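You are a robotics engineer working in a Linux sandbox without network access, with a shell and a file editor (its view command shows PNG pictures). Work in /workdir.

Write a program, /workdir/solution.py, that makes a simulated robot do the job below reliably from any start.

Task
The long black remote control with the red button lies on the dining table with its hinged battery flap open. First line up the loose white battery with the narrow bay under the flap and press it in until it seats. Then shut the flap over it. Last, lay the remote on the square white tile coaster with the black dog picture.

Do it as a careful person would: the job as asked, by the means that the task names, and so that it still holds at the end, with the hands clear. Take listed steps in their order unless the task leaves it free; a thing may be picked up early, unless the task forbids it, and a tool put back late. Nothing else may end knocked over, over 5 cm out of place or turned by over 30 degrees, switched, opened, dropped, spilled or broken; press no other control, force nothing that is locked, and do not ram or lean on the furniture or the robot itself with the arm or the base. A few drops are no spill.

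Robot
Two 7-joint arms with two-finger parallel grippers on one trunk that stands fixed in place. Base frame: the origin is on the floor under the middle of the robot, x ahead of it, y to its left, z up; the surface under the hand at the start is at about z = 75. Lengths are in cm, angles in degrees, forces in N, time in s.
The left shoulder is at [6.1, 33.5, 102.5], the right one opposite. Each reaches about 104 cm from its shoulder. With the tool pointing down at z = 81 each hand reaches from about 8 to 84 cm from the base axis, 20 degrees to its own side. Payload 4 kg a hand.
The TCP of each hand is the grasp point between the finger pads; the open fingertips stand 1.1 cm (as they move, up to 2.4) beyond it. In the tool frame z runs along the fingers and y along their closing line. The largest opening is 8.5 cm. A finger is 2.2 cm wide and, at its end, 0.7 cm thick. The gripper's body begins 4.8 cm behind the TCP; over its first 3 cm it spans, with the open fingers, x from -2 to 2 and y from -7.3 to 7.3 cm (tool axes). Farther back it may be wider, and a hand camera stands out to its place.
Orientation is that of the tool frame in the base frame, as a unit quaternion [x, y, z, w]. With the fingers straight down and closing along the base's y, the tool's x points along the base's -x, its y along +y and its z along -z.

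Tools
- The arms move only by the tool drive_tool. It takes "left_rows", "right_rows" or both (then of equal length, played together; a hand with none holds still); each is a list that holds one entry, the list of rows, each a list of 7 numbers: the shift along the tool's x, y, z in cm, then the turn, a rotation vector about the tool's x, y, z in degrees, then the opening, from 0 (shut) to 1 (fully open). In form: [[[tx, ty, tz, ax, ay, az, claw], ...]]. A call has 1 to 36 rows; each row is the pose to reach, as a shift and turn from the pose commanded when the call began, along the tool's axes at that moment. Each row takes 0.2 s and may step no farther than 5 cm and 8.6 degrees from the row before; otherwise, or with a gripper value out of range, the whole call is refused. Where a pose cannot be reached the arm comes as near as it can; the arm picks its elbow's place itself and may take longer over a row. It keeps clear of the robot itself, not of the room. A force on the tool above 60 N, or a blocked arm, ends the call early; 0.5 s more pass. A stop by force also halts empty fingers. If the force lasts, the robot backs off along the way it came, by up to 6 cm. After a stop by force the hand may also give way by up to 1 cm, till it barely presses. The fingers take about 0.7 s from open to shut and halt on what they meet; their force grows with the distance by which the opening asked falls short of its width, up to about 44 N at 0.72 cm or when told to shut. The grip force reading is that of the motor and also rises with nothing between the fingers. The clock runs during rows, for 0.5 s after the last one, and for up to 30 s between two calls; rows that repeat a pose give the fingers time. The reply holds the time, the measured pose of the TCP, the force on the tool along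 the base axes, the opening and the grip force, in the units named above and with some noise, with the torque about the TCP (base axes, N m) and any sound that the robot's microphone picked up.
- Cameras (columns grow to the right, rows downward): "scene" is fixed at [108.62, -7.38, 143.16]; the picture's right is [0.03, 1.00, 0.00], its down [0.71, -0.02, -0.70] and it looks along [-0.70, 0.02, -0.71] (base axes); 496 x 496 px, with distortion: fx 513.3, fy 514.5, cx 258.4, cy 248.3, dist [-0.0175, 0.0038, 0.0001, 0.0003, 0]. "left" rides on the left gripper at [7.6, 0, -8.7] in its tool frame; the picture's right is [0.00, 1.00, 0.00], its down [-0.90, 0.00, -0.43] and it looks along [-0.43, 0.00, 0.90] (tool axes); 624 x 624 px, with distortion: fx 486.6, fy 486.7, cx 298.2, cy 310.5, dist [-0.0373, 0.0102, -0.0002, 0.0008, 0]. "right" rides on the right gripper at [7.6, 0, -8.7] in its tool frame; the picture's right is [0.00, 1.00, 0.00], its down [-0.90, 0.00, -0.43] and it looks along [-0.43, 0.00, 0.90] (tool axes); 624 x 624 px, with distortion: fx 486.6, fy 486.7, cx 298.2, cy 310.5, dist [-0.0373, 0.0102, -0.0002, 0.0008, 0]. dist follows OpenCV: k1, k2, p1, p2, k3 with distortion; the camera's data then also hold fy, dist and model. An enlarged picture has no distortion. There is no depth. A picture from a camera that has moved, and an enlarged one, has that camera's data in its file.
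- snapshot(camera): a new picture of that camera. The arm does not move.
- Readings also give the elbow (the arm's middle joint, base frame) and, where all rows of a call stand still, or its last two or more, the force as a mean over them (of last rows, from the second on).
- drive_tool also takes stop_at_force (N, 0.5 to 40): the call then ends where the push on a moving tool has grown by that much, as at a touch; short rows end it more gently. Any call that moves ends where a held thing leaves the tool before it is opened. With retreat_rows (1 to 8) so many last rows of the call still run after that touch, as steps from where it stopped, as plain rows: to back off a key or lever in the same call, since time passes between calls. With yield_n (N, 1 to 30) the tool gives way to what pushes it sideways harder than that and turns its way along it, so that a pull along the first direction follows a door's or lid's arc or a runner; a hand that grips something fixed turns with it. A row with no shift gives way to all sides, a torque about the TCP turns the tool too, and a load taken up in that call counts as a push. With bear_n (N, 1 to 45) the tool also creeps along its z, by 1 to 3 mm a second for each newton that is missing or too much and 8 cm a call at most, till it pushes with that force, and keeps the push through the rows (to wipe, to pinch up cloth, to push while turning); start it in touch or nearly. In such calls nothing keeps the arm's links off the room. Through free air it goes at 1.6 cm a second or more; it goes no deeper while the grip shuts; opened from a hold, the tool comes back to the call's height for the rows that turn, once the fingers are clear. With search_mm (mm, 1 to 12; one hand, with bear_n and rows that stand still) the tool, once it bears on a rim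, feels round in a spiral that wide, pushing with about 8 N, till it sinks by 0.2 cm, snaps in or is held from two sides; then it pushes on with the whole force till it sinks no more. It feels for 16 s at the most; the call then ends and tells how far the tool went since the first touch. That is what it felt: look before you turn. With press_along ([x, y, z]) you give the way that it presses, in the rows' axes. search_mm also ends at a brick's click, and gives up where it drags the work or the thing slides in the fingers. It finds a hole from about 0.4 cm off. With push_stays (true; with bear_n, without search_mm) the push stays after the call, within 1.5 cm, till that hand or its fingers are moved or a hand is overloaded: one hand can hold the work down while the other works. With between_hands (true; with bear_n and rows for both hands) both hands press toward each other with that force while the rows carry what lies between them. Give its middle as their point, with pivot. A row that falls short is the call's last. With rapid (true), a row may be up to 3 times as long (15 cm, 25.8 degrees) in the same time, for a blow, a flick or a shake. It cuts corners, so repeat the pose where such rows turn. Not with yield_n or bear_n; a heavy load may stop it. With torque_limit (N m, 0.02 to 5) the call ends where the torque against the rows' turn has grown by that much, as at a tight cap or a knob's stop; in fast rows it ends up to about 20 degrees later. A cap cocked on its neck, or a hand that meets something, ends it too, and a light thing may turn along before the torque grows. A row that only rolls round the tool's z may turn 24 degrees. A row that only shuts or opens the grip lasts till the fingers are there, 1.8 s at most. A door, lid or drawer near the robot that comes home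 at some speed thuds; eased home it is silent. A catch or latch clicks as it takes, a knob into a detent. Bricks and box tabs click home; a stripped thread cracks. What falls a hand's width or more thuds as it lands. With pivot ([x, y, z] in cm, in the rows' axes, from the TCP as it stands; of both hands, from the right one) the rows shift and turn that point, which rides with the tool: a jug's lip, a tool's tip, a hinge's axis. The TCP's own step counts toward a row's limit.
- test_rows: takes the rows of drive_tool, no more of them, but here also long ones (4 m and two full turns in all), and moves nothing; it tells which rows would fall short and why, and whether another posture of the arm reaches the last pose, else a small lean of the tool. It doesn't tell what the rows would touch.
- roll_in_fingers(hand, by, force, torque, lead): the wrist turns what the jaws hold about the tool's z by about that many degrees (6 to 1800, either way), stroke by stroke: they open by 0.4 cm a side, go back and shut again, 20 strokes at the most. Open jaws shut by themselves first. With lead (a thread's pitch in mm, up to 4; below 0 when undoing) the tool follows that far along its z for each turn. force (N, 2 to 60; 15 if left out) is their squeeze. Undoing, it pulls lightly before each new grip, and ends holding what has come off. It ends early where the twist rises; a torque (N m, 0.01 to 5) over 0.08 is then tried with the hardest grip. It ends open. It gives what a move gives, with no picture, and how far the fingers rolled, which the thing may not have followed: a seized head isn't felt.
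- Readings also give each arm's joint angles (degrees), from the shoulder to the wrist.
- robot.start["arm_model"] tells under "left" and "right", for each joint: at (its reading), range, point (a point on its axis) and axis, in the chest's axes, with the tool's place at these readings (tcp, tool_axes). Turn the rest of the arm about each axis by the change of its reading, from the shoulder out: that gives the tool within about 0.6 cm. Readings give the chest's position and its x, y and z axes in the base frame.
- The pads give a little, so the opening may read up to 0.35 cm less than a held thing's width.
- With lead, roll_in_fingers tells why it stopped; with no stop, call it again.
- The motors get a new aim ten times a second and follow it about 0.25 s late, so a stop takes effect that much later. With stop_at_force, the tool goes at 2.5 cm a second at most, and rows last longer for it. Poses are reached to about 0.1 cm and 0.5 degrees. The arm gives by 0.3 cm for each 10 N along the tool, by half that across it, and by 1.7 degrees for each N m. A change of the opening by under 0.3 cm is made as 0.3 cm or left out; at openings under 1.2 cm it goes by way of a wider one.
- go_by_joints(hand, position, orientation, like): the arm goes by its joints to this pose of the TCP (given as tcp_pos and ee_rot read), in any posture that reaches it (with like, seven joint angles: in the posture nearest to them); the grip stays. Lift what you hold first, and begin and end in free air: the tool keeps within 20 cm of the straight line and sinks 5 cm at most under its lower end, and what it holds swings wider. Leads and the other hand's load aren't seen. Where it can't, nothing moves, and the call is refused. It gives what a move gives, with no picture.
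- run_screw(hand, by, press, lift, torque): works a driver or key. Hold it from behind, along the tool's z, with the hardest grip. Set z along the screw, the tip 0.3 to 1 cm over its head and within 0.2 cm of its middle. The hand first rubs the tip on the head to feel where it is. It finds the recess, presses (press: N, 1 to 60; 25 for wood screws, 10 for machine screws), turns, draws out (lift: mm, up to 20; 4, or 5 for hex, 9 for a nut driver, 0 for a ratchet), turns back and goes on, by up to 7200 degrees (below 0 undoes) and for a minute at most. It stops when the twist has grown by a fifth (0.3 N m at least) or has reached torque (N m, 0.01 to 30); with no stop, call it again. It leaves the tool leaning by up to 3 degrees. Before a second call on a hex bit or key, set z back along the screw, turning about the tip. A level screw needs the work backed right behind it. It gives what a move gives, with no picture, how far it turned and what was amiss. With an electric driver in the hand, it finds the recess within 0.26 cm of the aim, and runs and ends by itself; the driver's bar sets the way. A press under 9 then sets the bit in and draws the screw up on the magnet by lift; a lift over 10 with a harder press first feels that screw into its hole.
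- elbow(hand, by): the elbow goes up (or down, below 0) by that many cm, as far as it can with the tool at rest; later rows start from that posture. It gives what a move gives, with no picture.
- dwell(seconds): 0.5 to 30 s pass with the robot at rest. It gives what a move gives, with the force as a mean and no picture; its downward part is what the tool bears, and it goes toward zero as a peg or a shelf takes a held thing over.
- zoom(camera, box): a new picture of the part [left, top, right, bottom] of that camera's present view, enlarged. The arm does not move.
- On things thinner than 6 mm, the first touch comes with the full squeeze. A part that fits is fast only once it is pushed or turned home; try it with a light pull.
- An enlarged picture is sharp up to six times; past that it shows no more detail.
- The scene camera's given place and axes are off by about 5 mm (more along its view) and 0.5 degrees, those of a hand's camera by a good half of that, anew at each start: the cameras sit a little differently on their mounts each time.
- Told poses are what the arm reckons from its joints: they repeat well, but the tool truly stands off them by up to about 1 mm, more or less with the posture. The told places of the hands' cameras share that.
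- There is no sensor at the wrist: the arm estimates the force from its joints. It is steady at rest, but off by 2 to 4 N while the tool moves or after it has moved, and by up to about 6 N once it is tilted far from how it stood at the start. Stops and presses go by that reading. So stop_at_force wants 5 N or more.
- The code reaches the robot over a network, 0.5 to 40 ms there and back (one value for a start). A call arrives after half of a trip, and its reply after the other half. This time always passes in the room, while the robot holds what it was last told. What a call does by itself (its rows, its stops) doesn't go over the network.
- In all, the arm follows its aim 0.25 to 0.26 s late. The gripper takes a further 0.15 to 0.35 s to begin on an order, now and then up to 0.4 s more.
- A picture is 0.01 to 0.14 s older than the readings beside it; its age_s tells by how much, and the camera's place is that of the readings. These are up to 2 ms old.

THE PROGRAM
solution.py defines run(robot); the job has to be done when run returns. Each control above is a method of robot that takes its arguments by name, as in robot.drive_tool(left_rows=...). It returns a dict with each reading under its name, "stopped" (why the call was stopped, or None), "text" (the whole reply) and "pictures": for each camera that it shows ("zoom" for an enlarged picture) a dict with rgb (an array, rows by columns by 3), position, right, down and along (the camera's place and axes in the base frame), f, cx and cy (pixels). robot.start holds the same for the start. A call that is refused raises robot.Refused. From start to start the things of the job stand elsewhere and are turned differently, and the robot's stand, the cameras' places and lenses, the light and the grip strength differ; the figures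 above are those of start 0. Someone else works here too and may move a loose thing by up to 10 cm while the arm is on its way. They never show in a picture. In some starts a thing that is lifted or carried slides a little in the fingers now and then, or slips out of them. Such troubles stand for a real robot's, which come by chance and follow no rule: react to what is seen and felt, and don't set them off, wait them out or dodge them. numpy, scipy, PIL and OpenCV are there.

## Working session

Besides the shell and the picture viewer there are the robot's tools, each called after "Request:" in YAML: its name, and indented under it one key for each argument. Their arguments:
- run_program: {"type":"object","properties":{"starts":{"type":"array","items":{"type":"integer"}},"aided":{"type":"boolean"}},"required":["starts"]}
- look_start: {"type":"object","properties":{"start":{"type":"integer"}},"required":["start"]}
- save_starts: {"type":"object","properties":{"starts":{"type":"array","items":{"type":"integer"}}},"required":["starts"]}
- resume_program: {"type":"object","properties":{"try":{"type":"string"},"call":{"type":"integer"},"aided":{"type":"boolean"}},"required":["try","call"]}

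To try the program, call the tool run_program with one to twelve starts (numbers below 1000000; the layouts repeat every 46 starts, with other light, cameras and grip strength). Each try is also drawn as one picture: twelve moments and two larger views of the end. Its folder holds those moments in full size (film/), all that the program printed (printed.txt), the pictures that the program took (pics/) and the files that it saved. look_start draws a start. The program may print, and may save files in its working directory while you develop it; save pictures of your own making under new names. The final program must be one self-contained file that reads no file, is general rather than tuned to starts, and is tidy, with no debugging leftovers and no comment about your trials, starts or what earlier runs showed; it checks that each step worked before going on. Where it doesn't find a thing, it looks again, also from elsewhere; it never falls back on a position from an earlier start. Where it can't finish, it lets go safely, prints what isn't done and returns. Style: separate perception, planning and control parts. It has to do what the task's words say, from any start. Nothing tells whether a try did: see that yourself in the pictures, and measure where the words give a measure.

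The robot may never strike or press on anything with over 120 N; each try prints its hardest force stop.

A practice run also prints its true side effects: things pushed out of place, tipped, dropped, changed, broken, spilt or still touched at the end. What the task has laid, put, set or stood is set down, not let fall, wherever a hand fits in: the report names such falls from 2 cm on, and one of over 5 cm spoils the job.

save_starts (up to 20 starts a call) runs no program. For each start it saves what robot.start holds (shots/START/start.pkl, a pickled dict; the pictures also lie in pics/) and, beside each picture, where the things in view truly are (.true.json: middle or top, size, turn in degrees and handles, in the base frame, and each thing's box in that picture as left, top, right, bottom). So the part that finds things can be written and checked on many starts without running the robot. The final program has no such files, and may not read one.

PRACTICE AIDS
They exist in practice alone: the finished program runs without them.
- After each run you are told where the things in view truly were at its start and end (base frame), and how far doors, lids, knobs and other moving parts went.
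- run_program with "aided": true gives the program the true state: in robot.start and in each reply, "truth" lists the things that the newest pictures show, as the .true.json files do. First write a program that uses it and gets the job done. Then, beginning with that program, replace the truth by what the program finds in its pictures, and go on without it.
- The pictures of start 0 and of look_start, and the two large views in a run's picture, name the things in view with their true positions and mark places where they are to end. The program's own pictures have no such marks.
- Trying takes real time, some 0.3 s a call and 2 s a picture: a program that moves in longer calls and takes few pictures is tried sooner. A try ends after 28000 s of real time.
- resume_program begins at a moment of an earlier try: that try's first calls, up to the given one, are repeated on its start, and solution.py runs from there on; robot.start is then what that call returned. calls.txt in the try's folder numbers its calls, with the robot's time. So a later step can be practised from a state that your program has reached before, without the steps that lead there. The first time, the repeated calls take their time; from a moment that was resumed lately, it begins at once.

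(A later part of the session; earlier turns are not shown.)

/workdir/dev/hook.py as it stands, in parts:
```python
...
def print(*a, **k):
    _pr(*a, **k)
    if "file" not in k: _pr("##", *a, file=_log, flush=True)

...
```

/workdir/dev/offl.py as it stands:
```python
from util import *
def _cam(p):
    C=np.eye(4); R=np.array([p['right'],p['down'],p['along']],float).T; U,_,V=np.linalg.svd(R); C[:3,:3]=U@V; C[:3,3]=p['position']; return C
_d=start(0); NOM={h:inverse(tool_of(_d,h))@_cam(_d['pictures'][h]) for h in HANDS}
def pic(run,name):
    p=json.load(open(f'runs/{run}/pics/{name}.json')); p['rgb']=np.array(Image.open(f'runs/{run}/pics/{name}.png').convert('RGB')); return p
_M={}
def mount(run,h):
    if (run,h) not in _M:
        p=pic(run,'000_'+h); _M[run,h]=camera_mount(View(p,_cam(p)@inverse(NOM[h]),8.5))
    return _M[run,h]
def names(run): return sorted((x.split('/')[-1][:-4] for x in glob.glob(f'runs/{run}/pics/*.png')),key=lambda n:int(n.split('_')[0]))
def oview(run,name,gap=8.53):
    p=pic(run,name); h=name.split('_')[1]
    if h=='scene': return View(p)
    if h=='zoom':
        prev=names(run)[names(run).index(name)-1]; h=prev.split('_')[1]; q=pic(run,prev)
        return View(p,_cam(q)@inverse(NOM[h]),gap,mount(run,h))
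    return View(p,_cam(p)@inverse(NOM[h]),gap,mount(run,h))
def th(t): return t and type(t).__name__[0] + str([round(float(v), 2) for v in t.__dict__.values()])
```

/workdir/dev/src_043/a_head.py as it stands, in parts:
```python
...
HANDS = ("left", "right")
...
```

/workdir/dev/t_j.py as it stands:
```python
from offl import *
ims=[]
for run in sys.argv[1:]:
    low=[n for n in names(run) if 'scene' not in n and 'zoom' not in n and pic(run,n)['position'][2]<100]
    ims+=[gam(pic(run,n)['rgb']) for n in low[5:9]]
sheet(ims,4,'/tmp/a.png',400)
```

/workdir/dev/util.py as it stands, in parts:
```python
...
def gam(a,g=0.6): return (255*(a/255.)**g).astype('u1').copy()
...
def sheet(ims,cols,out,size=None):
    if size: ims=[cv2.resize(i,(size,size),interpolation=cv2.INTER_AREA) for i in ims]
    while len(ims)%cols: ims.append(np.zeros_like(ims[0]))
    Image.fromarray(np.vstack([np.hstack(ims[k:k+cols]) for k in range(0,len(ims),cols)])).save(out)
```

Request:
run_program:
  starts: [162,172,173,174,175,176,177,178,179,180,181,182]

```text
start 162: the program ran to its end; ended at 303 s after 135 calls; force stops 0; side effects: none; picture: runs/043_start162/film.png
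truly, at the start (base frame, cm): remote control middle [81.0, -3.9, 76.0], turned -107.0 degrees; remote control battery flap middle [78.2, -3.1, 80.2], turned to 118.0 degrees (shut 0.0, open 125.0); tile coaster middle [61.4, -33.9, 75.4], turned -39.0 degrees; battery middle [73.1, 20.0, 75.7], turned -180.0 degrees; remote control channel down button middle [82.3, -2.5, 77.2], slid to -0.0 (shut 0.0, open 0.2); remote control channel up button middle [81.2, -5.9, 77.2], slid to -0.0 (shut 0.0, open 0.2)
truly, at the end (base frame, cm): remote control middle [61.6, -33.8, 76.8], turned 179.0 degrees; remote control battery flap middle [61.7, -26.7, 77.6], turned to -0.0 degrees (shut 0.0, open 125.0); tile coaster middle [61.4, -33.9, 75.4], turned -39.0 degrees; remote control channel up button middle [59.8, -34.7, 78.0], slid to -0.0 (shut 0.0, open 0.2); remote control power button middle [61.5, -40.1, 78.0], slid to -0.0 (shut 0.0, open 0.2); remote control channel down button middle [63.4, -34.7, 78.0], slid to -0.0 (shut 0.0, open 0.2); battery middle [61.7, -27.5, 76.9], turned 180.0 degrees
truly, parts that move: remote control battery flap turns from 0 (shut) to 125 (open) degrees: 118 at the start, -0 to 125 on the way, -0 at the end; remote control channel down button slides from 0 (shut) to 2 (open) mm: -0 at the start, -0 to -0 on the way, -0 at the end; remote control channel up button slides from 0 (shut) to 2 (open) mm: -0 at the start, -0 to -0 on the way, -0 at the end; front charger bay slides from 0 (shut) to 0 (open) mm: -0 at the start, -0 to -0 on the way, -0 at the end; back charger bay slides from 0 (shut) to 0 (open) mm: -0 at the start, -0 to -0 on the way, -0 at the end; lighter switch slides from 0 (shut) to 10 (open) mm: 0 at the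 start, 0 to 0 on the way, 0 at the end; remote control power button slides from 0 (shut) to 2 (open) mm: -0 at the start, -0 to -0 on the way, -0 at the end; battery tester test button slides from 0 (shut) to 2 (open) mm: -0 at the start, -0 to -0 on the way, -0 at the end
Moving the remote control with the left hand.
Putting the battery into the bay with the left hand.
Shutting the flap with the right hand.
Laying the remote control on the coaster with the right hand.
Done: the battery is seated, the flap is shut and the remote control lies on the coaster.

start 172: the program ran to its end; ended at 303 s after 134 calls; force stops 0; side effects: none; picture: runs/043_start172/film.png
truly, at the start (base frame, cm): remote control middle [89.6, -6.7, 76.0], turned 70.0 degrees; remote control battery flap middle [92.3, -7.7, 80.2], turned to 118.0 degrees (shut 0.0, open 125.0); tile coaster middle [56.6, -21.7, 75.4], turned -43.0 degrees; battery middle [68.1, 20.0, 75.7], turned 180.0 degrees; back charger bay middle [88.8, 17.5, 78.6], slid to -0.0 (shut 0.0, open 0.0); front charger bay middle [88.8, 21.7, 78.6], slid to -0.0 (shut 0.0, open 0.0); battery charger middle [88.0, 19.2, 76.5], turned -180.0 degrees; remote control power button middle [83.8, -4.6, 77.2], slid to -0.0 (shut 0.0, open 0.2)
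truly, at the end (base frame, cm): remote control middle [56.7, -21.8, 76.8], turned 170.0 degrees; remote control battery flap middle [57.9, -14.8, 77.6], turned to -0.0 degrees (shut 0.0, open 125.0); tile coaster middle [56.6, -21.7, 75.4], turned -43.0 degrees; remote control power button middle [55.7, -28.0, 78.0], slid to -0.0 (shut 0.0, open 0.2); remote control channel down button middle [58.4, -22.9, 78.0], slid to -0.0 (shut 0.0, open 0.2); remote control channel up button middle [54.8, -22.3, 78.0], slid to -0.0 (shut 0.0, open 0.2); battery middle [57.9, -15.6, 76.9], turned 170.0 degrees; candle lid middle [90.0, -20.0, 85.2], turned 180.0 degrees; battery tester middle [83.0, 58.0, 76.6], turned -90.0 degrees
truly, parts that move: remote control battery flap turns from 0 (shut) to 125 (open) degrees: 118 at the start, -0 to 125 on the way, -0 at the end; back charger bay slides from 0 (shut) to 0 (open) mm: -0 at the start, -0 to -0 on the way, -0 at the end; front charger bay slides from 0 (shut) to 0 (open) mm: -0 at the start, -0 to -0 on the way, -0 at the end; remote control power button slides from 0 (shut) to 2 (open) mm: -0 at the start, -0 to -0 on the way, -0 at the end; lighter switch slides from 0 (shut) to 10 (open) mm: 0 at the start, 0 to 0 on the way, 0 at the end; remote control channel up button slides from 0 (shut) to 2 (open) mm: -0 at the start, -0 to -0 on the way, -0 at the end; remote control channel down button slides from 0 (shut) to 2 (open) mm: -0 at the start, -0 to -0 on the way, -0 at the end
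Moving the remote control with the right hand.
Putting the battery into the bay with the left hand.
Shutting the flap with the left hand.
Laying the remote control on the coaster with the right hand.
Done: the battery is seated, the flap is shut and the remote control lies on the coaster.

start 173: the program ran to its end; ended at 314 s after 137 calls; force stops 0; side effects: none; picture: runs/043_start173/film.png
truly, at the start (base frame, cm): remote control middle [70.5, -10.9, 76.0], turned -175.0 degrees; remote control battery flap middle [70.2, -8.0, 80.2], turned to 118.0 degrees (shut 0.0, open 125.0); tile coaster middle [56.3, -31.2, 75.4], turned -98.0 degrees; battery middle [68.1, 20.0, 75.7], turned -180.0 degrees; remote control channel up button middle [68.8, -11.8, 77.2], slid to -0.0 (shut 0.0, open 0.2); remote control power button middle [71.0, -17.1, 77.2], slid to -0.0 (shut 0.0, open 0.2); remote control channel down button middle [72.3, -11.5, 77.2], slid to -0.0 (shut 0.0, open 0.2); back charger bay middle [88.8, 17.5, 78.6], slid to -0.0 (shut 0.0, open 0.0); battery charger middle [88.0, 19.2, 76.5], turned -180.0 degrees; front charger bay middle [88.8, 21.7, 78.6], slid to -0.0 (shut 0.0, open 0.0); candle lid middle [90.0, -20.0, 85.2], turned -180.0 degrees
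truly, at the end (base frame, cm): remote control middle [56.5, -31.3, 76.8], turned 180.0 degrees; remote control battery flap middle [56.5, -24.2, 77.6], turned to -0.0 degrees (shut 0.0, open 125.0); tile coaster middle [56.3, -31.2, 75.4], turned -98.0 degrees; remote control power button middle [56.4, -37.6, 78.0], slid to -0.0 (shut 0.0, open 0.2); remote control channel up button middle [54.6, -32.2, 78.0], slid to -0.0 (shut 0.0, open 0.2); remote control channel down button middle [58.2, -32.2, 78.0], slid to -0.0 (shut 0.0, open 0.2); battery middle [56.6, -25.0, 76.9], turned 179.0 degrees; candle lid middle [90.0, -20.0, 85.2], turned -180.0 degrees; battery tester middle [83.0, 58.0, 76.6], turned -90.0 degrees
truly, parts that move: remote control battery flap turns from 0 (shut) to 125 (open) degrees: 118 at the start, -0 to 118.1 on the way, -0 at the end; remote control channel up button slides from 0 (shut) to 2 (open) mm: -0 at the start, -0 to -0 on the way, -0 at the end; remote control power button slides from 0 (shut) to 2 (open) mm: -0 at the start, -0 to -0 on the way, -0 at the end; remote control channel down button slides from 0 (shut) to 2 (open) mm: -0 at the start, -0 to -0 on the way, -0 at the end; back charger bay slides from 0 (shut) to 0 (open) mm: -0 at the start, -0 to -0 on the way, -0 at the end; front charger bay slides from 0 (shut) to 0 (open) mm: -0 at the start, -0 to -0 on the way, -0 at the end; lighter switch slides from 0 (shut) to 10 (open) mm: 0 at the start, 0 to 0 on the way, 0 at the end
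Moving the remote control with the right hand.
Putting the battery into the bay with the left hand.
Shutting the flap with the right hand.
Laying the remote control on the coaster with the right hand.
Done: the battery is seated, the flap is shut and the remote control lies on the coaster.

start 174: the program ran to its end; ended at 425 s after 176 calls; force stops 0; side effects: none; picture: runs/043_start174/film.png
truly, at the start (base frame, cm): remote control middle [81.1, -3.1, 76.0], turned -36.0 degrees; remote control battery flap middle [79.4, -5.4, 80.2], turned to 118.0 degrees (shut 0.0, open 125.0); tile coaster middle [57.7, -21.5, 75.4], turned -29.0 degrees; battery middle [68.1, 20.0, 75.7], turned -180.0 degrees; remote control channel down button middle [80.1, -1.4, 77.2], slid to -0.0 (shut 0.0, open 0.2); candle lid middle [90.0, -20.0, 85.2], turned -180.0 degrees; remote control power button middle [84.8, 1.9, 77.2], slid to -0.0 (shut 0.0, open 0.2); jar candle middle [90.0, -20.0, 80.0], turned -180.0 degrees; remote control channel up button middle [83.0, -3.5, 77.2], slid to -0.0 (shut 0.0, open 0.2); back charger bay middle [88.8, 17.5, 78.6], slid to -0.0 (shut 0.0, open 0.0); battery charger middle [88.0, 19.2, 76.5], turned -180.0 degrees; front charger bay middle [88.8, 21.7, 78.6], slid to -0.0 (shut 0.0, open 0.0)
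truly, at the end (base frame, cm): remote control middle [57.7, -21.7, 76.8], turned -150.0 degrees; remote control battery flap middle [54.1, -15.6, 77.6], turned to -0.0 degrees (shut 0.0, open 125.0); tile coaster middle [57.7, -21.5, 75.4], turned -29.0 degrees; remote control power button middle [60.8, -27.1, 78.0], slid to -0.0 (shut 0.0, open 0.2); remote control channel up button middle [56.5, -23.4, 78.0], slid to -0.0 (shut 0.0, open 0.2); remote control channel down button middle [59.7, -21.5, 78.0], slid to -0.0 (shut 0.0, open 0.2); battery middle [54.5, -16.2, 76.9], turned -150.0 degrees; candle lid middle [90.0, -20.0, 85.2], turned -180.0 degrees
truly, parts that move: remote control battery flap turns from 0 (shut) to 125 (open) degrees: 118 at the start, -0 to 124 on the way, -0 at the end; remote control channel down button slides from 0 (shut) to 2 (open) mm: -0 at the start, -0 to -0 on the way, -0 at the end; remote control power button slides from 0 (shut) to 2 (open) mm: -0 at the start, -0 to -0 on the way, -0 at the end; remote control channel up button slides from 0 (shut) to 2 (open) mm: -0 at the start, -0 to -0 on the way, -0 at the end; back charger bay slides from 0 (shut) to 0 (open) mm: -0 at the start, -0 to -0 on the way, -0 at the end; front charger bay slides from 0 (shut) to 0 (open) mm: -0 at the start, -0 to -0 on the way, -0 at the end; lighter switch slides from 0 (shut) to 10 (open) mm: 0 at the start, 0 to 0 on the way, 0 at the end
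Moving the remote control with the right hand.
Putting the battery into the bay with the left hand.
Shutting the flap with the right hand.
Laying the remote control on the coaster with the right hand.
Trouble: the thing slipped out of the fingers.
Laying the remote control on the coaster with the right hand.
Done: the battery is seated, the flap is shut and the remote control lies on the coaster.

start 175: the program ran to its end; ended at 404 s after 152 calls; force stops 0; side effects: none; picture: runs/043_start175/film.png
truly, at the start (base frame, cm): remote control middle [91.7, -9.8, 76.0], turned 52.0 degrees; remote control battery flap middle [94.0, -11.5, 80.2], turned to 118.0 degrees (shut 0.0, open 125.0); tile coaster middle [63.0, -12.5, 75.4], turned 107.0 degrees; battery middle [68.1, 15.0, 75.7], turned 180.0 degrees; candle lid middle [90.0, -25.0, 85.2], turned 180.0 degrees; jar candle middle [90.0, -25.0, 80.0], turned 180.0 degrees; front charger bay middle [88.8, 16.7, 78.6], slid to -0.0 (shut 0.0, open 0.0); back charger bay middle [88.8, 12.5, 78.6], slid to -0.0 (shut 0.0, open 0.0); battery charger middle [88.0, 14.2, 76.5], turned -180.0 degrees; remote control power button middle [86.7, -6.0, 77.2], slid to -0.0 (shut 0.0, open 0.2); remote control channel down button middle [89.9, -10.7, 77.2], slid to -0.0 (shut 0.0, open 0.2)
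truly, at the end (base frame, cm): remote control middle [63.1, -12.6, 76.8], turned 40.0 degrees; remote control battery flap middle [67.6, -18.0, 77.6], turned to -0.0 degrees (shut 0.0, open 125.0); tile coaster middle [63.0, -12.5, 75.4], turned 107.0 degrees; battery middle [67.1, -17.5, 76.9], turned 40.0 degrees; remote control channel down button middle [61.1, -13.1, 78.0], slid to -0.0 (shut 0.0, open 0.2); remote control channel up button middle [63.9, -10.8, 78.0], slid to -0.0 (shut 0.0, open 0.2); battery tester test button middle [79.6, 53.0, 77.2], slid to -0.0 (shut 0.0, open 0.2); remote control power button middle [59.0, -7.8, 78.0], slid to -0.0 (shut 0.0, open 0.2); candle lid middle [90.0, -25.0, 85.2], turned 180.0 degrees; battery tester middle [83.0, 53.0, 76.6], turned -90.0 degrees
truly, parts that move: remote control battery flap turns from 0 (shut) to 125 (open) degrees: 118 at the start, 0 to 118.1 on the way, -0 at the end; front charger bay slides from 0 (shut) to 0 (open) mm: -0 at the start, -0 to -0 on the way, -0 at the end; back charger bay slides from 0 (shut) to 0 (open) mm: -0 at the start, -0 to -0 on the way, -0 at the end; remote control power button slides from 0 (shut) to 2 (open) mm: -0 at the start, -0 to -0 on the way, -0 at the end; remote control channel down button slides from 0 (shut) to 2 (open) mm: -0 at the start, -0 to -0 on the way, -0 at the end; battery tester test button slides from 0 (shut) to 2 (open) mm: -0 at the start, -0 to -0 on the way, -0 at the end; lighter switch slides from 0 (shut) to 10 (open) mm: 0 at the start, 0 to 0 on the way, 0 at the end; remote control channel up button slides from 0 (shut) to 2 (open) mm: -0 at the start, -0 to -0 on the way, -0 at the end
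Moving the remote control with the left hand.
Putting the battery into the bay with the left hand.
Shutting the flap with the left hand.
Laying the remote control on the coaster with the left hand.
Done: the battery is seated, the flap is shut and the remote control lies on the coaster.

start 176: the program ran to its end; ended at 481 s after 225 calls; force stops 0; side effects: none; picture: runs/043_start176/film.png
truly, at the start (base frame, cm): remote control middle [63.1, 12.6, 76.0], turned -65.0 degrees; remote control battery flap middle [60.5, 11.4, 80.2], turned to 118.0 degrees (shut 0.0, open 125.0); tile coaster middle [59.4, -16.9, 75.4], turned -152.0 degrees; battery middle [68.1, 25.0, 75.7], turned 180.0 degrees; remote control channel down button middle [63.1, 14.6, 77.2], slid to -0.0 (shut 0.0, open 0.2); remote control power button middle [68.8, 15.2, 77.2], slid to -0.0 (shut 0.0, open 0.2); remote control channel up button middle [64.6, 11.3, 77.2], slid to -0.0 (shut 0.0, open 0.2); front charger bay middle [88.8, 26.7, 78.6], slid to -0.0 (shut 0.0, open 0.0); back charger bay middle [88.8, 22.5, 78.6], slid to -0.0 (shut 0.0, open 0.0); battery charger middle [88.0, 24.2, 76.5], turned -180.0 degrees; jar candle middle [90.0, -15.0, 80.0], turned 180.0 degrees; arc lighter middle [93.3, 35.0, 75.7], turned -90.0 degrees; candle snuffer middle [90.8, 41.0, 76.6], turned -90.0 degrees; lighter switch middle [91.2, 35.0, 76.7], slid to 0.0 (shut 0.0, open 1.0)
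truly, at the end (base frame, cm): remote control middle [59.6, -17.1, 76.8], turned 160.0 degrees; remote control battery flap middle [62.0, -10.4, 77.6], turned to -0.0 degrees (shut 0.0, open 125.0); tile coaster middle [59.4, -16.9, 75.4], turned -152.0 degrees; remote control power button middle [57.5, -23.0, 78.0], slid to -0.0 (shut 0.0, open 0.2); remote control channel down button middle [61.0, -18.5, 78.0], slid to -0.0 (shut 0.0, open 0.2); remote control channel up button middle [57.6, -17.3, 78.0], slid to -0.0 (shut 0.0, open 0.2); battery middle [61.8, -11.2, 76.9], turned 160.0 degrees; front charger bay middle [88.8, 26.7, 78.6], slid to -0.0 (shut 0.0, open 0.0)
truly, parts that move: remote control battery flap turns from 0 (shut) to 125 (open) degrees: 118 at the start, -0 to 119 on the way, -0 at the end; remote control channel down button slides from 0 (shut) to 2 (open) mm: -0 at the start, -0 to -0 on the way, -0 at the end; remote control power button slides from 0 (shut) to 2 (open) mm: -0 at the start, -0 to -0 on the way, -0 at the end; remote control channel up button slides from 0 (shut) to 2 (open) mm: -0 at the start, -0 to -0 on the way, -0 at the end; front charger bay slides from 0 (shut) to 0 (open) mm: -0 at the start, -0 to -0 on the way, -0 at the end; back charger bay slides from 0 (shut) to 0 (open) mm: -0 at the start, -0 to -0 on the way, -0 at the end; lighter switch slides from 0 (shut) to 10 (open) mm: 0 at the start, 0 to 0 on the way, 0 at the end
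Moving the remote control with the left hand.
Putting the battery into the bay with the left hand.
Trouble: the thing slipped out of the fingers.
Putting the battery into the bay with the left hand.
Trouble: the thing slipped out of the fingers.
Putting the battery into the bay with the left hand.
Shutting the flap with the left hand.
Laying the remote control on the coaster with the right hand.
Trouble: the thing slipped out of the fingers.
Laying the remote control on the coaster with the right hand.
Done: the battery is seated, the flap is shut and the remote control lies on the coaster.

start 177: the program ran to its end; ended at 489 s after 201 calls; force stops 0; side effects: none; picture: runs/043_start177/film.png
truly, at the start (base frame, cm): remote control middle [55.5, 1.9, 76.0], turned -154.0 degrees; remote control battery flap middle [54.2, 4.5, 80.2], turned to 118.0 degrees (shut 0.0, open 125.0); tile coaster middle [56.6, -30.2, 75.4], turned 28.0 degrees; battery middle [68.1, 15.0, 75.7], turned -180.0 degrees; remote control channel down button middle [57.5, 2.0, 77.2], slid to -0.0 (shut 0.0, open 0.2); remote control channel up button middle [54.2, 0.4, 77.2], slid to -0.0 (shut 0.0, open 0.2); remote control power button middle [58.2, -3.7, 77.2], slid to -0.0 (shut 0.0, open 0.2); front charger bay middle [88.8, 16.7, 78.6], slid to -0.0 (shut 0.0, open 0.0); battery charger middle [88.0, 14.2, 76.5], turned -180.0 degrees; back charger bay middle [88.8, 12.5, 78.6], slid to -0.0 (shut 0.0, open 0.0)
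truly, at the end (base frame, cm): remote control middle [56.7, -30.4, 76.8], turned -179.0 degrees; remote control battery flap middle [56.6, -23.3, 77.6], turned to -0.0 degrees (shut 0.0, open 125.0); tile coaster middle [56.6, -30.2, 75.4], turned 28.0 degrees; remote control power button middle [56.7, -36.6, 78.0], slid to -0.0 (shut 0.0, open 0.2); remote control channel up button middle [54.9, -31.2, 78.0], slid to -0.0 (shut 0.0, open 0.2); remote control channel down button middle [58.5, -31.2, 78.0], slid to -0.0 (shut 0.0, open 0.2); battery middle [56.7, -24.0, 76.9], turned -180.0 degrees; candle lid middle [90.0, -25.0, 85.2], turned -180.0 degrees; battery tester middle [83.0, 53.0, 76.6], turned -90.0 degrees
truly, parts that move: remote control battery flap turns from 0 (shut) to 125 (open) degrees: 118 at the start, -0 to 119.3 on the way, -0 at the end; remote control channel down button slides from 0 (shut) to 2 (open) mm: -0 at the start, -0 to -0 on the way, -0 at the end; remote control channel up button slides from 0 (shut) to 2 (open) mm: -0 at the start, -0 to -0 on the way, -0 at the end; remote control power button slides from 0 (shut) to 2 (open) mm: -0 at the start, -0 to -0 on the way, -0 at the end; front charger bay slides from 0 (shut) to 0 (open) mm: -0 at the start, -0 to -0 on the way, -0 at the end; back charger bay slides from 0 (shut) to 0 (open) mm: -0 at the start, -0 to -0 on the way, -0 at the end; battery tester test button slides from 0 (shut) to 2 (open) mm: -0 at the start, -0 to -0 on the way, -0 at the end; lighter switch slides from 0 (shut) to 10 (open) mm: 0 at the start, 0 to 0 on the way, 0 at the end
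Moving the remote control with the right hand.
Trouble: the thing slipped out of the fingers.
Putting the battery into the bay with the left hand.
Trouble: the thing slipped out of the fingers.
Putting the battery into the bay with the left hand.
Shutting the flap with the left hand.
Laying the remote control on the coaster with the right hand.
Done: the battery is seated, the flap is shut and the remote control lies on the coaster.

start 178: the program ran to its end; ended at 295 s after 132 calls; force stops 0; side effects: none; picture: runs/043_start178/film.png
truly, at the start (base frame, cm): remote control middle [86.2, -7.0, 76.0], turned 99.0 degrees; remote control battery flap middle [89.1, -6.6, 80.2], turned to 118.0 degrees (shut 0.0, open 125.0); tile coaster middle [61.5, -13.5, 75.4], turned -51.0 degrees; battery middle [68.1, 20.0, 75.7], turned 180.0 degrees
truly, at the end (base frame, cm): remote control middle [61.4, -13.8, 76.8], turned 160.0 degrees; remote control battery flap middle [63.8, -7.1, 77.6], turned to -0.0 degrees (shut 0.0, open 125.0); tile coaster middle [61.5, -13.5, 75.4], turned -51.0 degrees; remote control power button middle [59.3, -19.7, 78.0], slid to -0.0 (shut 0.0, open 0.2); remote control channel down button middle [62.8, -15.2, 78.0], slid to -0.0 (shut 0.0, open 0.2); remote control channel up button middle [59.4, -14.0, 78.0], slid to -0.0 (shut 0.0, open 0.2); battery middle [63.6, -7.8, 76.9], turned 161.0 degrees; candle lid middle [90.0, -20.0, 85.2], turned 180.0 degrees; battery tester middle [83.0, 58.0, 76.6], turned -90.0 degrees
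truly, parts that move: remote control battery flap turns from 0 (shut) to 125 (open) degrees: 118 at the start, -0 to 124.7 on the way, -0 at the end; front charger bay slides from 0 (shut) to 0 (open) mm: -0 at the start, -0 to -0 on the way, -0 at the end; back charger bay slides from 0 (shut) to 0 (open) mm: -0 at the start, -0 to -0 on the way, -0 at the end; lighter switch slides from 0 (shut) to 10 (open) mm: 0 at the start, 0 to 0 on the way, 0 at the end; remote control power button slides from 0 (shut) to 2 (open) mm: -0 at the start, -0 to -0 on the way, -0 at the end; remote control channel up button slides from 0 (shut) to 2 (open) mm: -0 at the start, -0 to -0 on the way, -0 at the end; remote control channel down button slides from 0 (shut) to 2 (open) mm: -0 at the start, -0 to -0 on the way, -0 at the end
Moving the remote control with the right hand.
Putting the battery into the bay with the left hand.
Shutting the flap with the left hand.
Laying the remote control on the coaster with the right hand.
Done: the battery is seated, the flap is shut and the remote control lies on the coaster.

start 179: the program ran to its end; ended at 381 s after 161 calls; force stops 0; side effects: none; picture: runs/043_start179/film.png
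truly, at the start (base frame, cm): remote control middle [86.6, -0.6, 76.0], turned 0.0 degrees; remote control battery flap middle [86.6, -3.5, 80.2], turned to 118.0 degrees (shut 0.0, open 125.0); tile coaster middle [57.1, -3.0, 75.4], turned -20.0 degrees; battery middle [68.1, 15.0, 75.7], turned 180.0 degrees; front charger bay middle [88.8, 16.7, 78.6], slid to -0.0 (shut 0.0, open 0.0); back charger bay middle [88.8, 12.5, 78.6], slid to -0.0 (shut 0.0, open 0.0); remote control power button middle [86.6, 5.7, 77.2], slid to -0.0 (shut 0.0, open 0.2); battery charger middle [88.0, 14.2, 76.5], turned -180.0 degrees; remote control channel down button middle [84.8, 0.3, 77.2], slid to -0.0 (shut 0.0, open 0.2); candle lid middle [90.0, -25.0, 85.2], turned 180.0 degrees; arc lighter middle [93.3, 25.0, 75.7], turned -90.0 degrees
truly, at the end (base frame, cm): remote control middle [57.5, -3.1, 76.8], turned -141.0 degrees; remote control battery flap middle [53.0, 2.4, 77.6], turned to -0.0 degrees (shut 0.0, open 125.0); tile coaster middle [57.1, -3.0, 75.4], turned -20.0 degrees; battery tester test button middle [79.6, 53.0, 77.2], slid to -0.0 (shut 0.0, open 0.2); remote control power button middle [61.4, -7.9, 78.0], slid to -0.0 (shut 0.0, open 0.2); remote control channel up button middle [56.6, -4.9, 78.0], slid to -0.0 (shut 0.0, open 0.2); candle lid middle [90.0, -25.0, 85.2], turned 180.0 degrees; battery tester middle [83.0, 53.0, 76.6], turned -90.0 degrees; remote control channel down button middle [59.4, -2.6, 78.0], slid to -0.0 (shut 0.0, open 0.2)
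truly, parts that move: remote control battery flap turns from 0 (shut) to 125 (open) degrees: 118 at the start, -0 to 118.5 on the way, -0 at the end; front charger bay slides from 0 (shut) to 0 (open) mm: -0 at the start, -0 to -0 on the way, -0 at the end; back charger bay slides from 0 (shut) to 0 (open) mm: -0 at the start, -0 to -0 on the way, -0 at the end; remote control power button slides from 0 (shut) to 2 (open) mm: -0 at the start, -0 to -0 on the way, -0 at the end; remote control channel down button slides from 0 (shut) to 2 (open) mm: -0 at the start, -0 to -0 on the way, -0 at the end; battery tester test button slides from 0 (shut) to 2 (open) mm: -0 at the start, -0 to -0 on the way, -0 at the end; remote control channel up button slides from 0 (shut) to 2 (open) mm: -0 at the start, -0 to -0 on the way, -0 at the end; lighter switch slides from 0 (shut) to 10 (open) mm: 0 at the start, 0 to 0 on the way, 0 at the end
Moving the remote control with the left hand.
Moving the remote control with the right hand.
Putting the battery into the bay with the left hand.
Shutting the flap with the right hand.
Laying the remote control on the coaster with the right hand.
Done: the battery is seated, the flap is shut and the remote control lies on the coaster.

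start 180: the program ran to its end; ended at 354 s after 156 calls; force stops 0; side effects: none; picture: runs/043_start180/film.png
truly, at the start (base frame, cm): remote control middle [79.8, 0.8, 76.0], turned 133.0 degrees; remote control battery flap middle [81.9, 2.8, 80.2], turned to 118.0 degrees (shut 0.0, open 125.0); tile coaster middle [61.9, -11.3, 75.4], turned 22.0 degrees; remote control power button middle [75.2, -3.4, 77.2], slid to -0.0 (shut 0.0, open 0.2); remote control channel up button middle [77.9, 1.6, 77.2], slid to -0.0 (shut 0.0, open 0.2); battery middle [73.1, 20.0, 75.7], turned 180.0 degrees; remote control channel down button middle [80.4, -1.1, 77.2], slid to -0.0 (shut 0.0, open 0.2); candle lid middle [95.0, -20.0, 85.2], turned 180.0 degrees
truly, at the end (base frame, cm): remote control middle [61.8, -11.2, 76.8], turned 160.0 degrees; remote control battery flap middle [64.2, -4.6, 77.6], turned to -0.0 degrees (shut 0.0, open 125.0); tile coaster middle [61.9, -11.3, 75.4], turned 22.0 degrees; remote control power button middle [59.7, -17.1, 78.0], slid to -0.0 (shut 0.0, open 0.2); remote control channel down button middle [63.2, -12.7, 78.0], slid to -0.0 (shut 0.0, open 0.2); remote control channel up button middle [59.8, -11.4, 78.0], slid to -0.0 (shut 0.0, open 0.2); battery middle [64.0, -5.3, 76.9], turned 160.0 degrees
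truly, parts that move: remote control battery flap turns from 0 (shut) to 125 (open) degrees: 118 at the start, -0 to 119.3 on the way, -0 at the end; remote control power button slides from 0 (shut) to 2 (open) mm: -0 at the start, -0 to -0 on the way, -0 at the end; remote control channel up button slides from 0 (shut) to 2 (open) mm: -0 at the start, -0 to -0 on the way, -0 at the end; remote control channel down button slides from 0 (shut) to 2 (open) mm: -0 at the start, -0 to -0 on the way, -0 at the end; front charger bay slides from 0 (shut) to 0 (open) mm: -0 at the start, -0 to -0 on the way, -0 at the end; back charger bay slides from 0 (shut) to 0 (open) mm: -0 at the start, -0 to -0 on the way, -0 at the end; lighter switch slides from 0 (shut) to 10 (open) mm: 0 at the start, 0 to 0 on the way, 0 at the end; battery tester test button slides from 0 (shut) to 2 (open) mm: -0 at the start, -0 to -0 on the way, -0 at the end
Moving the remote control with the right hand.
Putting the battery into the bay with the left hand.
Shutting the flap with the left hand.
Laying the remote control on the coaster with the right hand.
Trouble: the thing slipped out of the fingers.
Laying the remote control on the coaster with the right hand.
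Done: the battery is seated, the flap is shut and the remote control lies on the coaster.

start 181: the program ran to its end; ended at 288 s after 131 calls; force stops 0; side effects: none; picture: runs/043_start181/film.png
truly, at the start (base frame, cm): remote control middle [82.5, 1.3, 76.0], turned -47.0 degrees; remote control battery flap middle [80.4, -0.7, 80.2], turned to 118.0 degrees (shut 0.0, open 125.0); tile coaster middle [56.1, -22.7, 75.4], turned -136.0 degrees; battery middle [68.1, 25.0, 75.7], turned 180.0 degrees
truly, at the end (base frame, cm): remote control middle [56.0, -22.8, 76.8], turned -160.0 degrees; remote control battery flap middle [53.6, -16.1, 77.6], turned to -0.0 degrees (shut 0.0, open 125.0); tile coaster middle [56.1, -22.7, 75.4], turned -136.0 degrees; remote control power button middle [58.2, -28.6, 78.0], slid to -0.0 (shut 0.0, open 0.2); remote control channel up button middle [54.6, -24.2, 78.0], slid to -0.0 (shut 0.0, open 0.2); remote control channel down button middle [58.0, -22.9, 78.0], slid to -0.0 (shut 0.0, open 0.2); battery middle [53.9, -16.8, 76.9], turned -160.0 degrees; front charger bay middle [88.8, 26.7, 78.6], slid to -0.0 (shut 0.0, open 0.0)
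truly, parts that move: remote control battery flap turns from 0 (shut) to 125 (open) degrees: 118 at the start, -0 to 125 on the way, -0 at the end; front charger bay slides from 0 (shut) to 0 (open) mm: -0 at the start, -0 to -0 on the way, -0 at the end; back charger bay slides from 0 (shut) to 0 (open) mm: -0 at the start, -0 to -0 on the way, -0 at the end; lighter switch slides from 0 (shut) to 10 (open) mm: 0 at the start, 0 to 0 on the way, 0 at the end; remote control channel down button slides from 0 (shut) to 2 (open) mm: -0 at the start, -0 to -0 on the way, -0 at the end; remote control power button slides from 0 (shut) to 2 (open) mm: -0 at the start, -0 to -0 on the way, -0 at the end; remote control channel up button slides from 0 (shut) to 2 (open) mm: -0 at the start, -0 to -0 on the way, -0 at the end
Moving the remote control with the right hand.
Putting the battery into the bay with the left hand.
Shutting the flap with the right hand.
Laying the remote control on the coaster with the right hand.
Done: the battery is seated, the flap is shut and the remote control lies on the coaster.

start 182: the program ran to its end; ended at 298 s after 132 calls; force stops 0; side effects: none; picture: runs/043_start182/film.png
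truly, at the start (base frame, cm): remote control middle [76.1, 4.9, 76.0], turned 117.0 degrees; remote control battery flap middle [78.7, 6.2, 80.2], turned to 118.0 degrees (shut 0.0, open 125.0); tile coaster middle [59.4, -22.4, 75.4], turned -180.0 degrees; battery middle [68.1, 20.0, 75.7], turned -180.0 degrees; remote control power button middle [70.5, 2.1, 77.2], slid to -0.0 (shut 0.0, open 0.2); remote control channel up button middle [74.6, 6.1, 77.2], slid to -0.0 (shut 0.0, open 0.2); remote control channel down button middle [76.2, 2.9, 77.2], slid to -0.0 (shut 0.0, open 0.2); front charger bay middle [88.8, 21.7, 78.6], slid to -0.0 (shut 0.0, open 0.0)
truly, at the end (base frame, cm): remote control middle [59.3, -22.1, 76.8], turned 160.0 degrees; remote control battery flap middle [61.7, -15.5, 77.6], turned to -0.0 degrees (shut 0.0, open 125.0); tile coaster middle [59.4, -22.4, 75.4], turned -180.0 degrees; remote control power button middle [57.2, -28.0, 78.0], slid to -0.0 (shut 0.0, open 0.2); remote control channel down button middle [60.7, -23.5, 78.0], slid to -0.0 (shut 0.0, open 0.2); remote control channel up button middle [57.3, -22.3, 78.0], slid to -0.0 (shut 0.0, open 0.2); battery middle [61.5, -16.2, 76.9], turned 161.0 degrees; candle lid middle [90.0, -20.0, 85.2], turned -180.0 degrees
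truly, parts that move: remote control battery flap turns from 0 (shut) to 125 (open) degrees: 118 at the start, -0 to 119.3 on the way, -0 at the end; remote control power button slides from 0 (shut) to 2 (open) mm: -0 at the start, -0 to -0 on the way, -0 at the end; remote control channel up button slides from 0 (shut) to 2 (open) mm: -0 at the start, -0 to -0 on the way, -0 at the end; remote control channel down button slides from 0 (shut) to 2 (open) mm: -0 at the start, -0 to -0 on the way, -0 at the end; front charger bay slides from 0 (shut) to 0 (open) mm: -0 at the start, -0 to -0 on the way, -0 at the end; back charger bay slides from 0 (shut) to 0 (open) mm: -0 at the start, -0 to -0 on the way, -0 at the end; lighter switch slides from 0 (shut) to 10 (open) mm: 0 at the start, 0 to 0 on the way, 0 at the end
Moving the remote control with the right hand.
Putting the battery into the bay with the left hand.
Shutting the flap with the left hand.
Laying the remote control on the coaster with the right hand.
Done: the battery is seated, the flap is shut and the remote control lies on the coaster.
```

```bash
cd /workdir; PYTHONPATH=dev:$PYTHONPATH python3 dev/t_j.py 043_start179
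```

```text
(no output)
```

View /tmp/a.png

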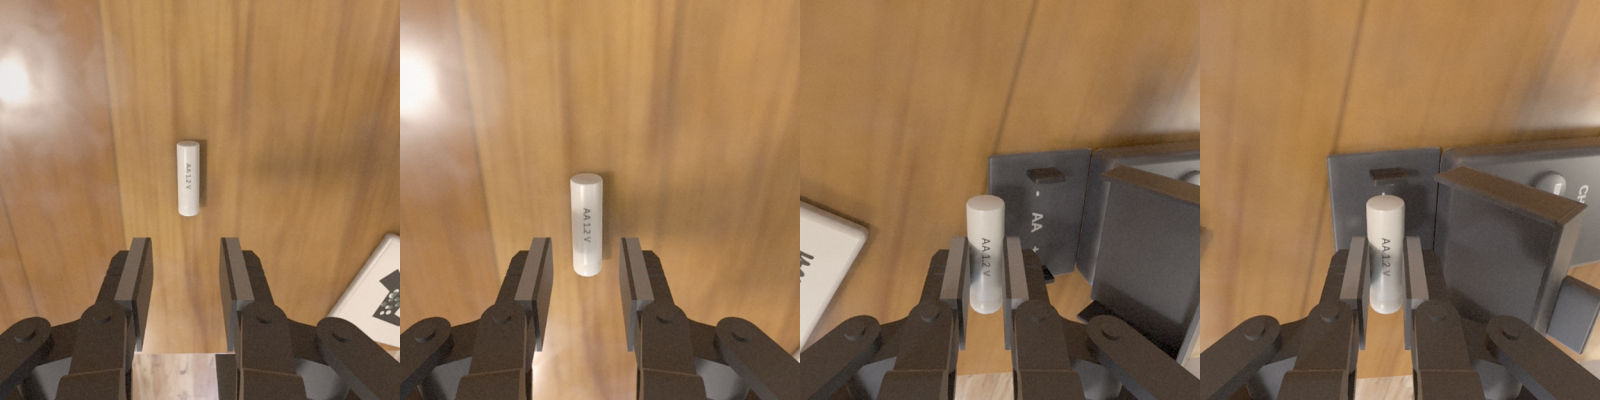

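View /workdir/runs/043_start176/film.png

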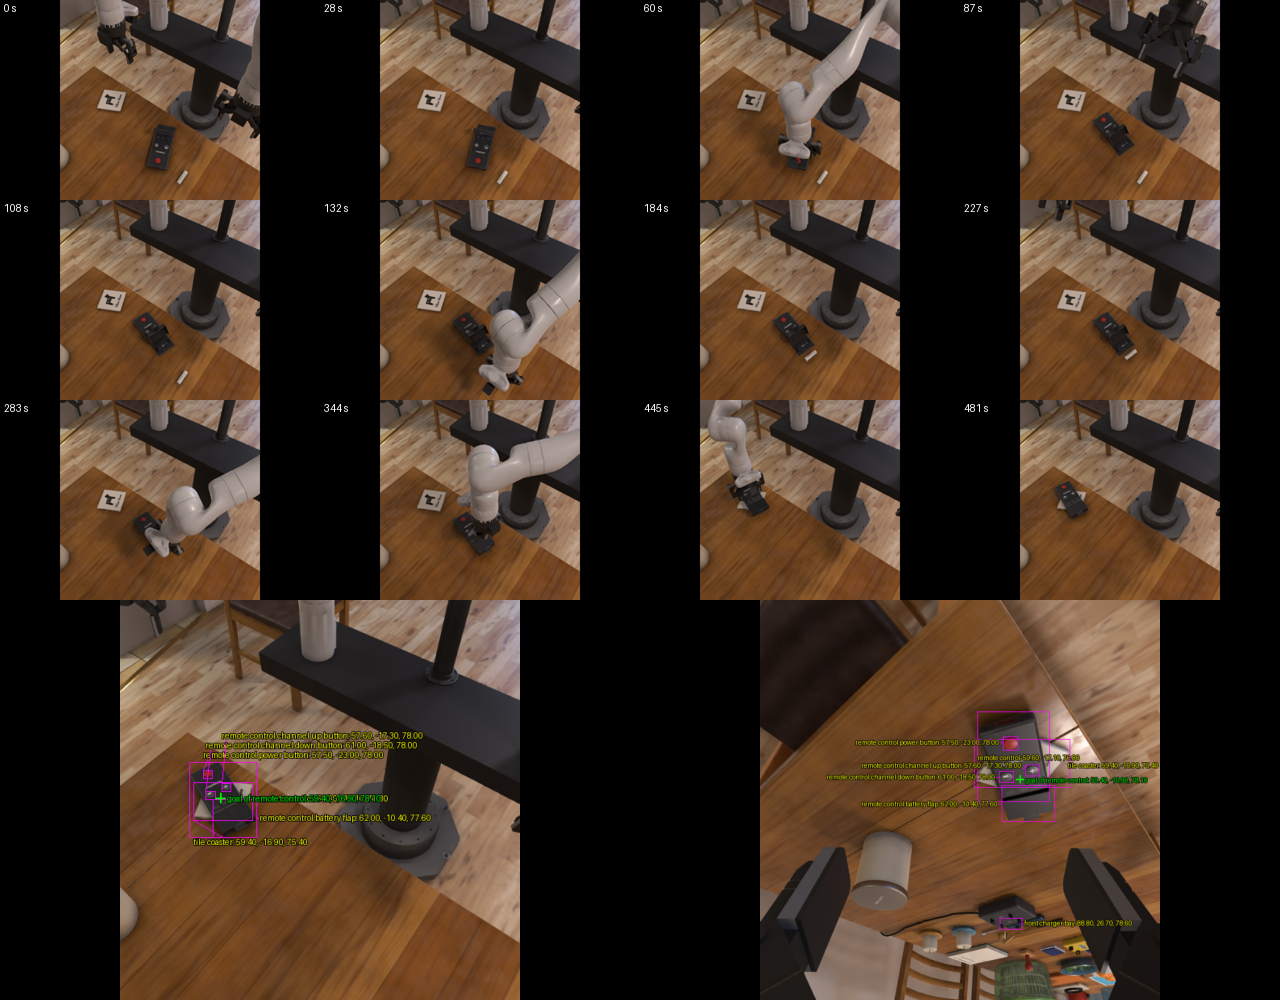

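```bash
cd /workdir; cat > dev/t_n.py <<'EOF'
from offl import *
ims=[]
for run in sys.argv[1:]:
    close=[n for n in names(run) if n.split('_')[1] in HANDS and pic(run,n)['position'][2]<100]
    print(run,close)
    ims+=[gam(pic(run,n)['rgb']) for n in close[-4:]]
sheet(ims,4,'/tmp/a.png',400)
EOF
PYTHONPATH=dev:$PYTHONPATH python3 dev/t_n.py 043_start179
```

```text
043_start179 ['023_left', '033_left', '035_left', '066_right', '068_right', '099_left', '101_left', '112_left', '114_left', '139_right', '164_right', '166_right']
```

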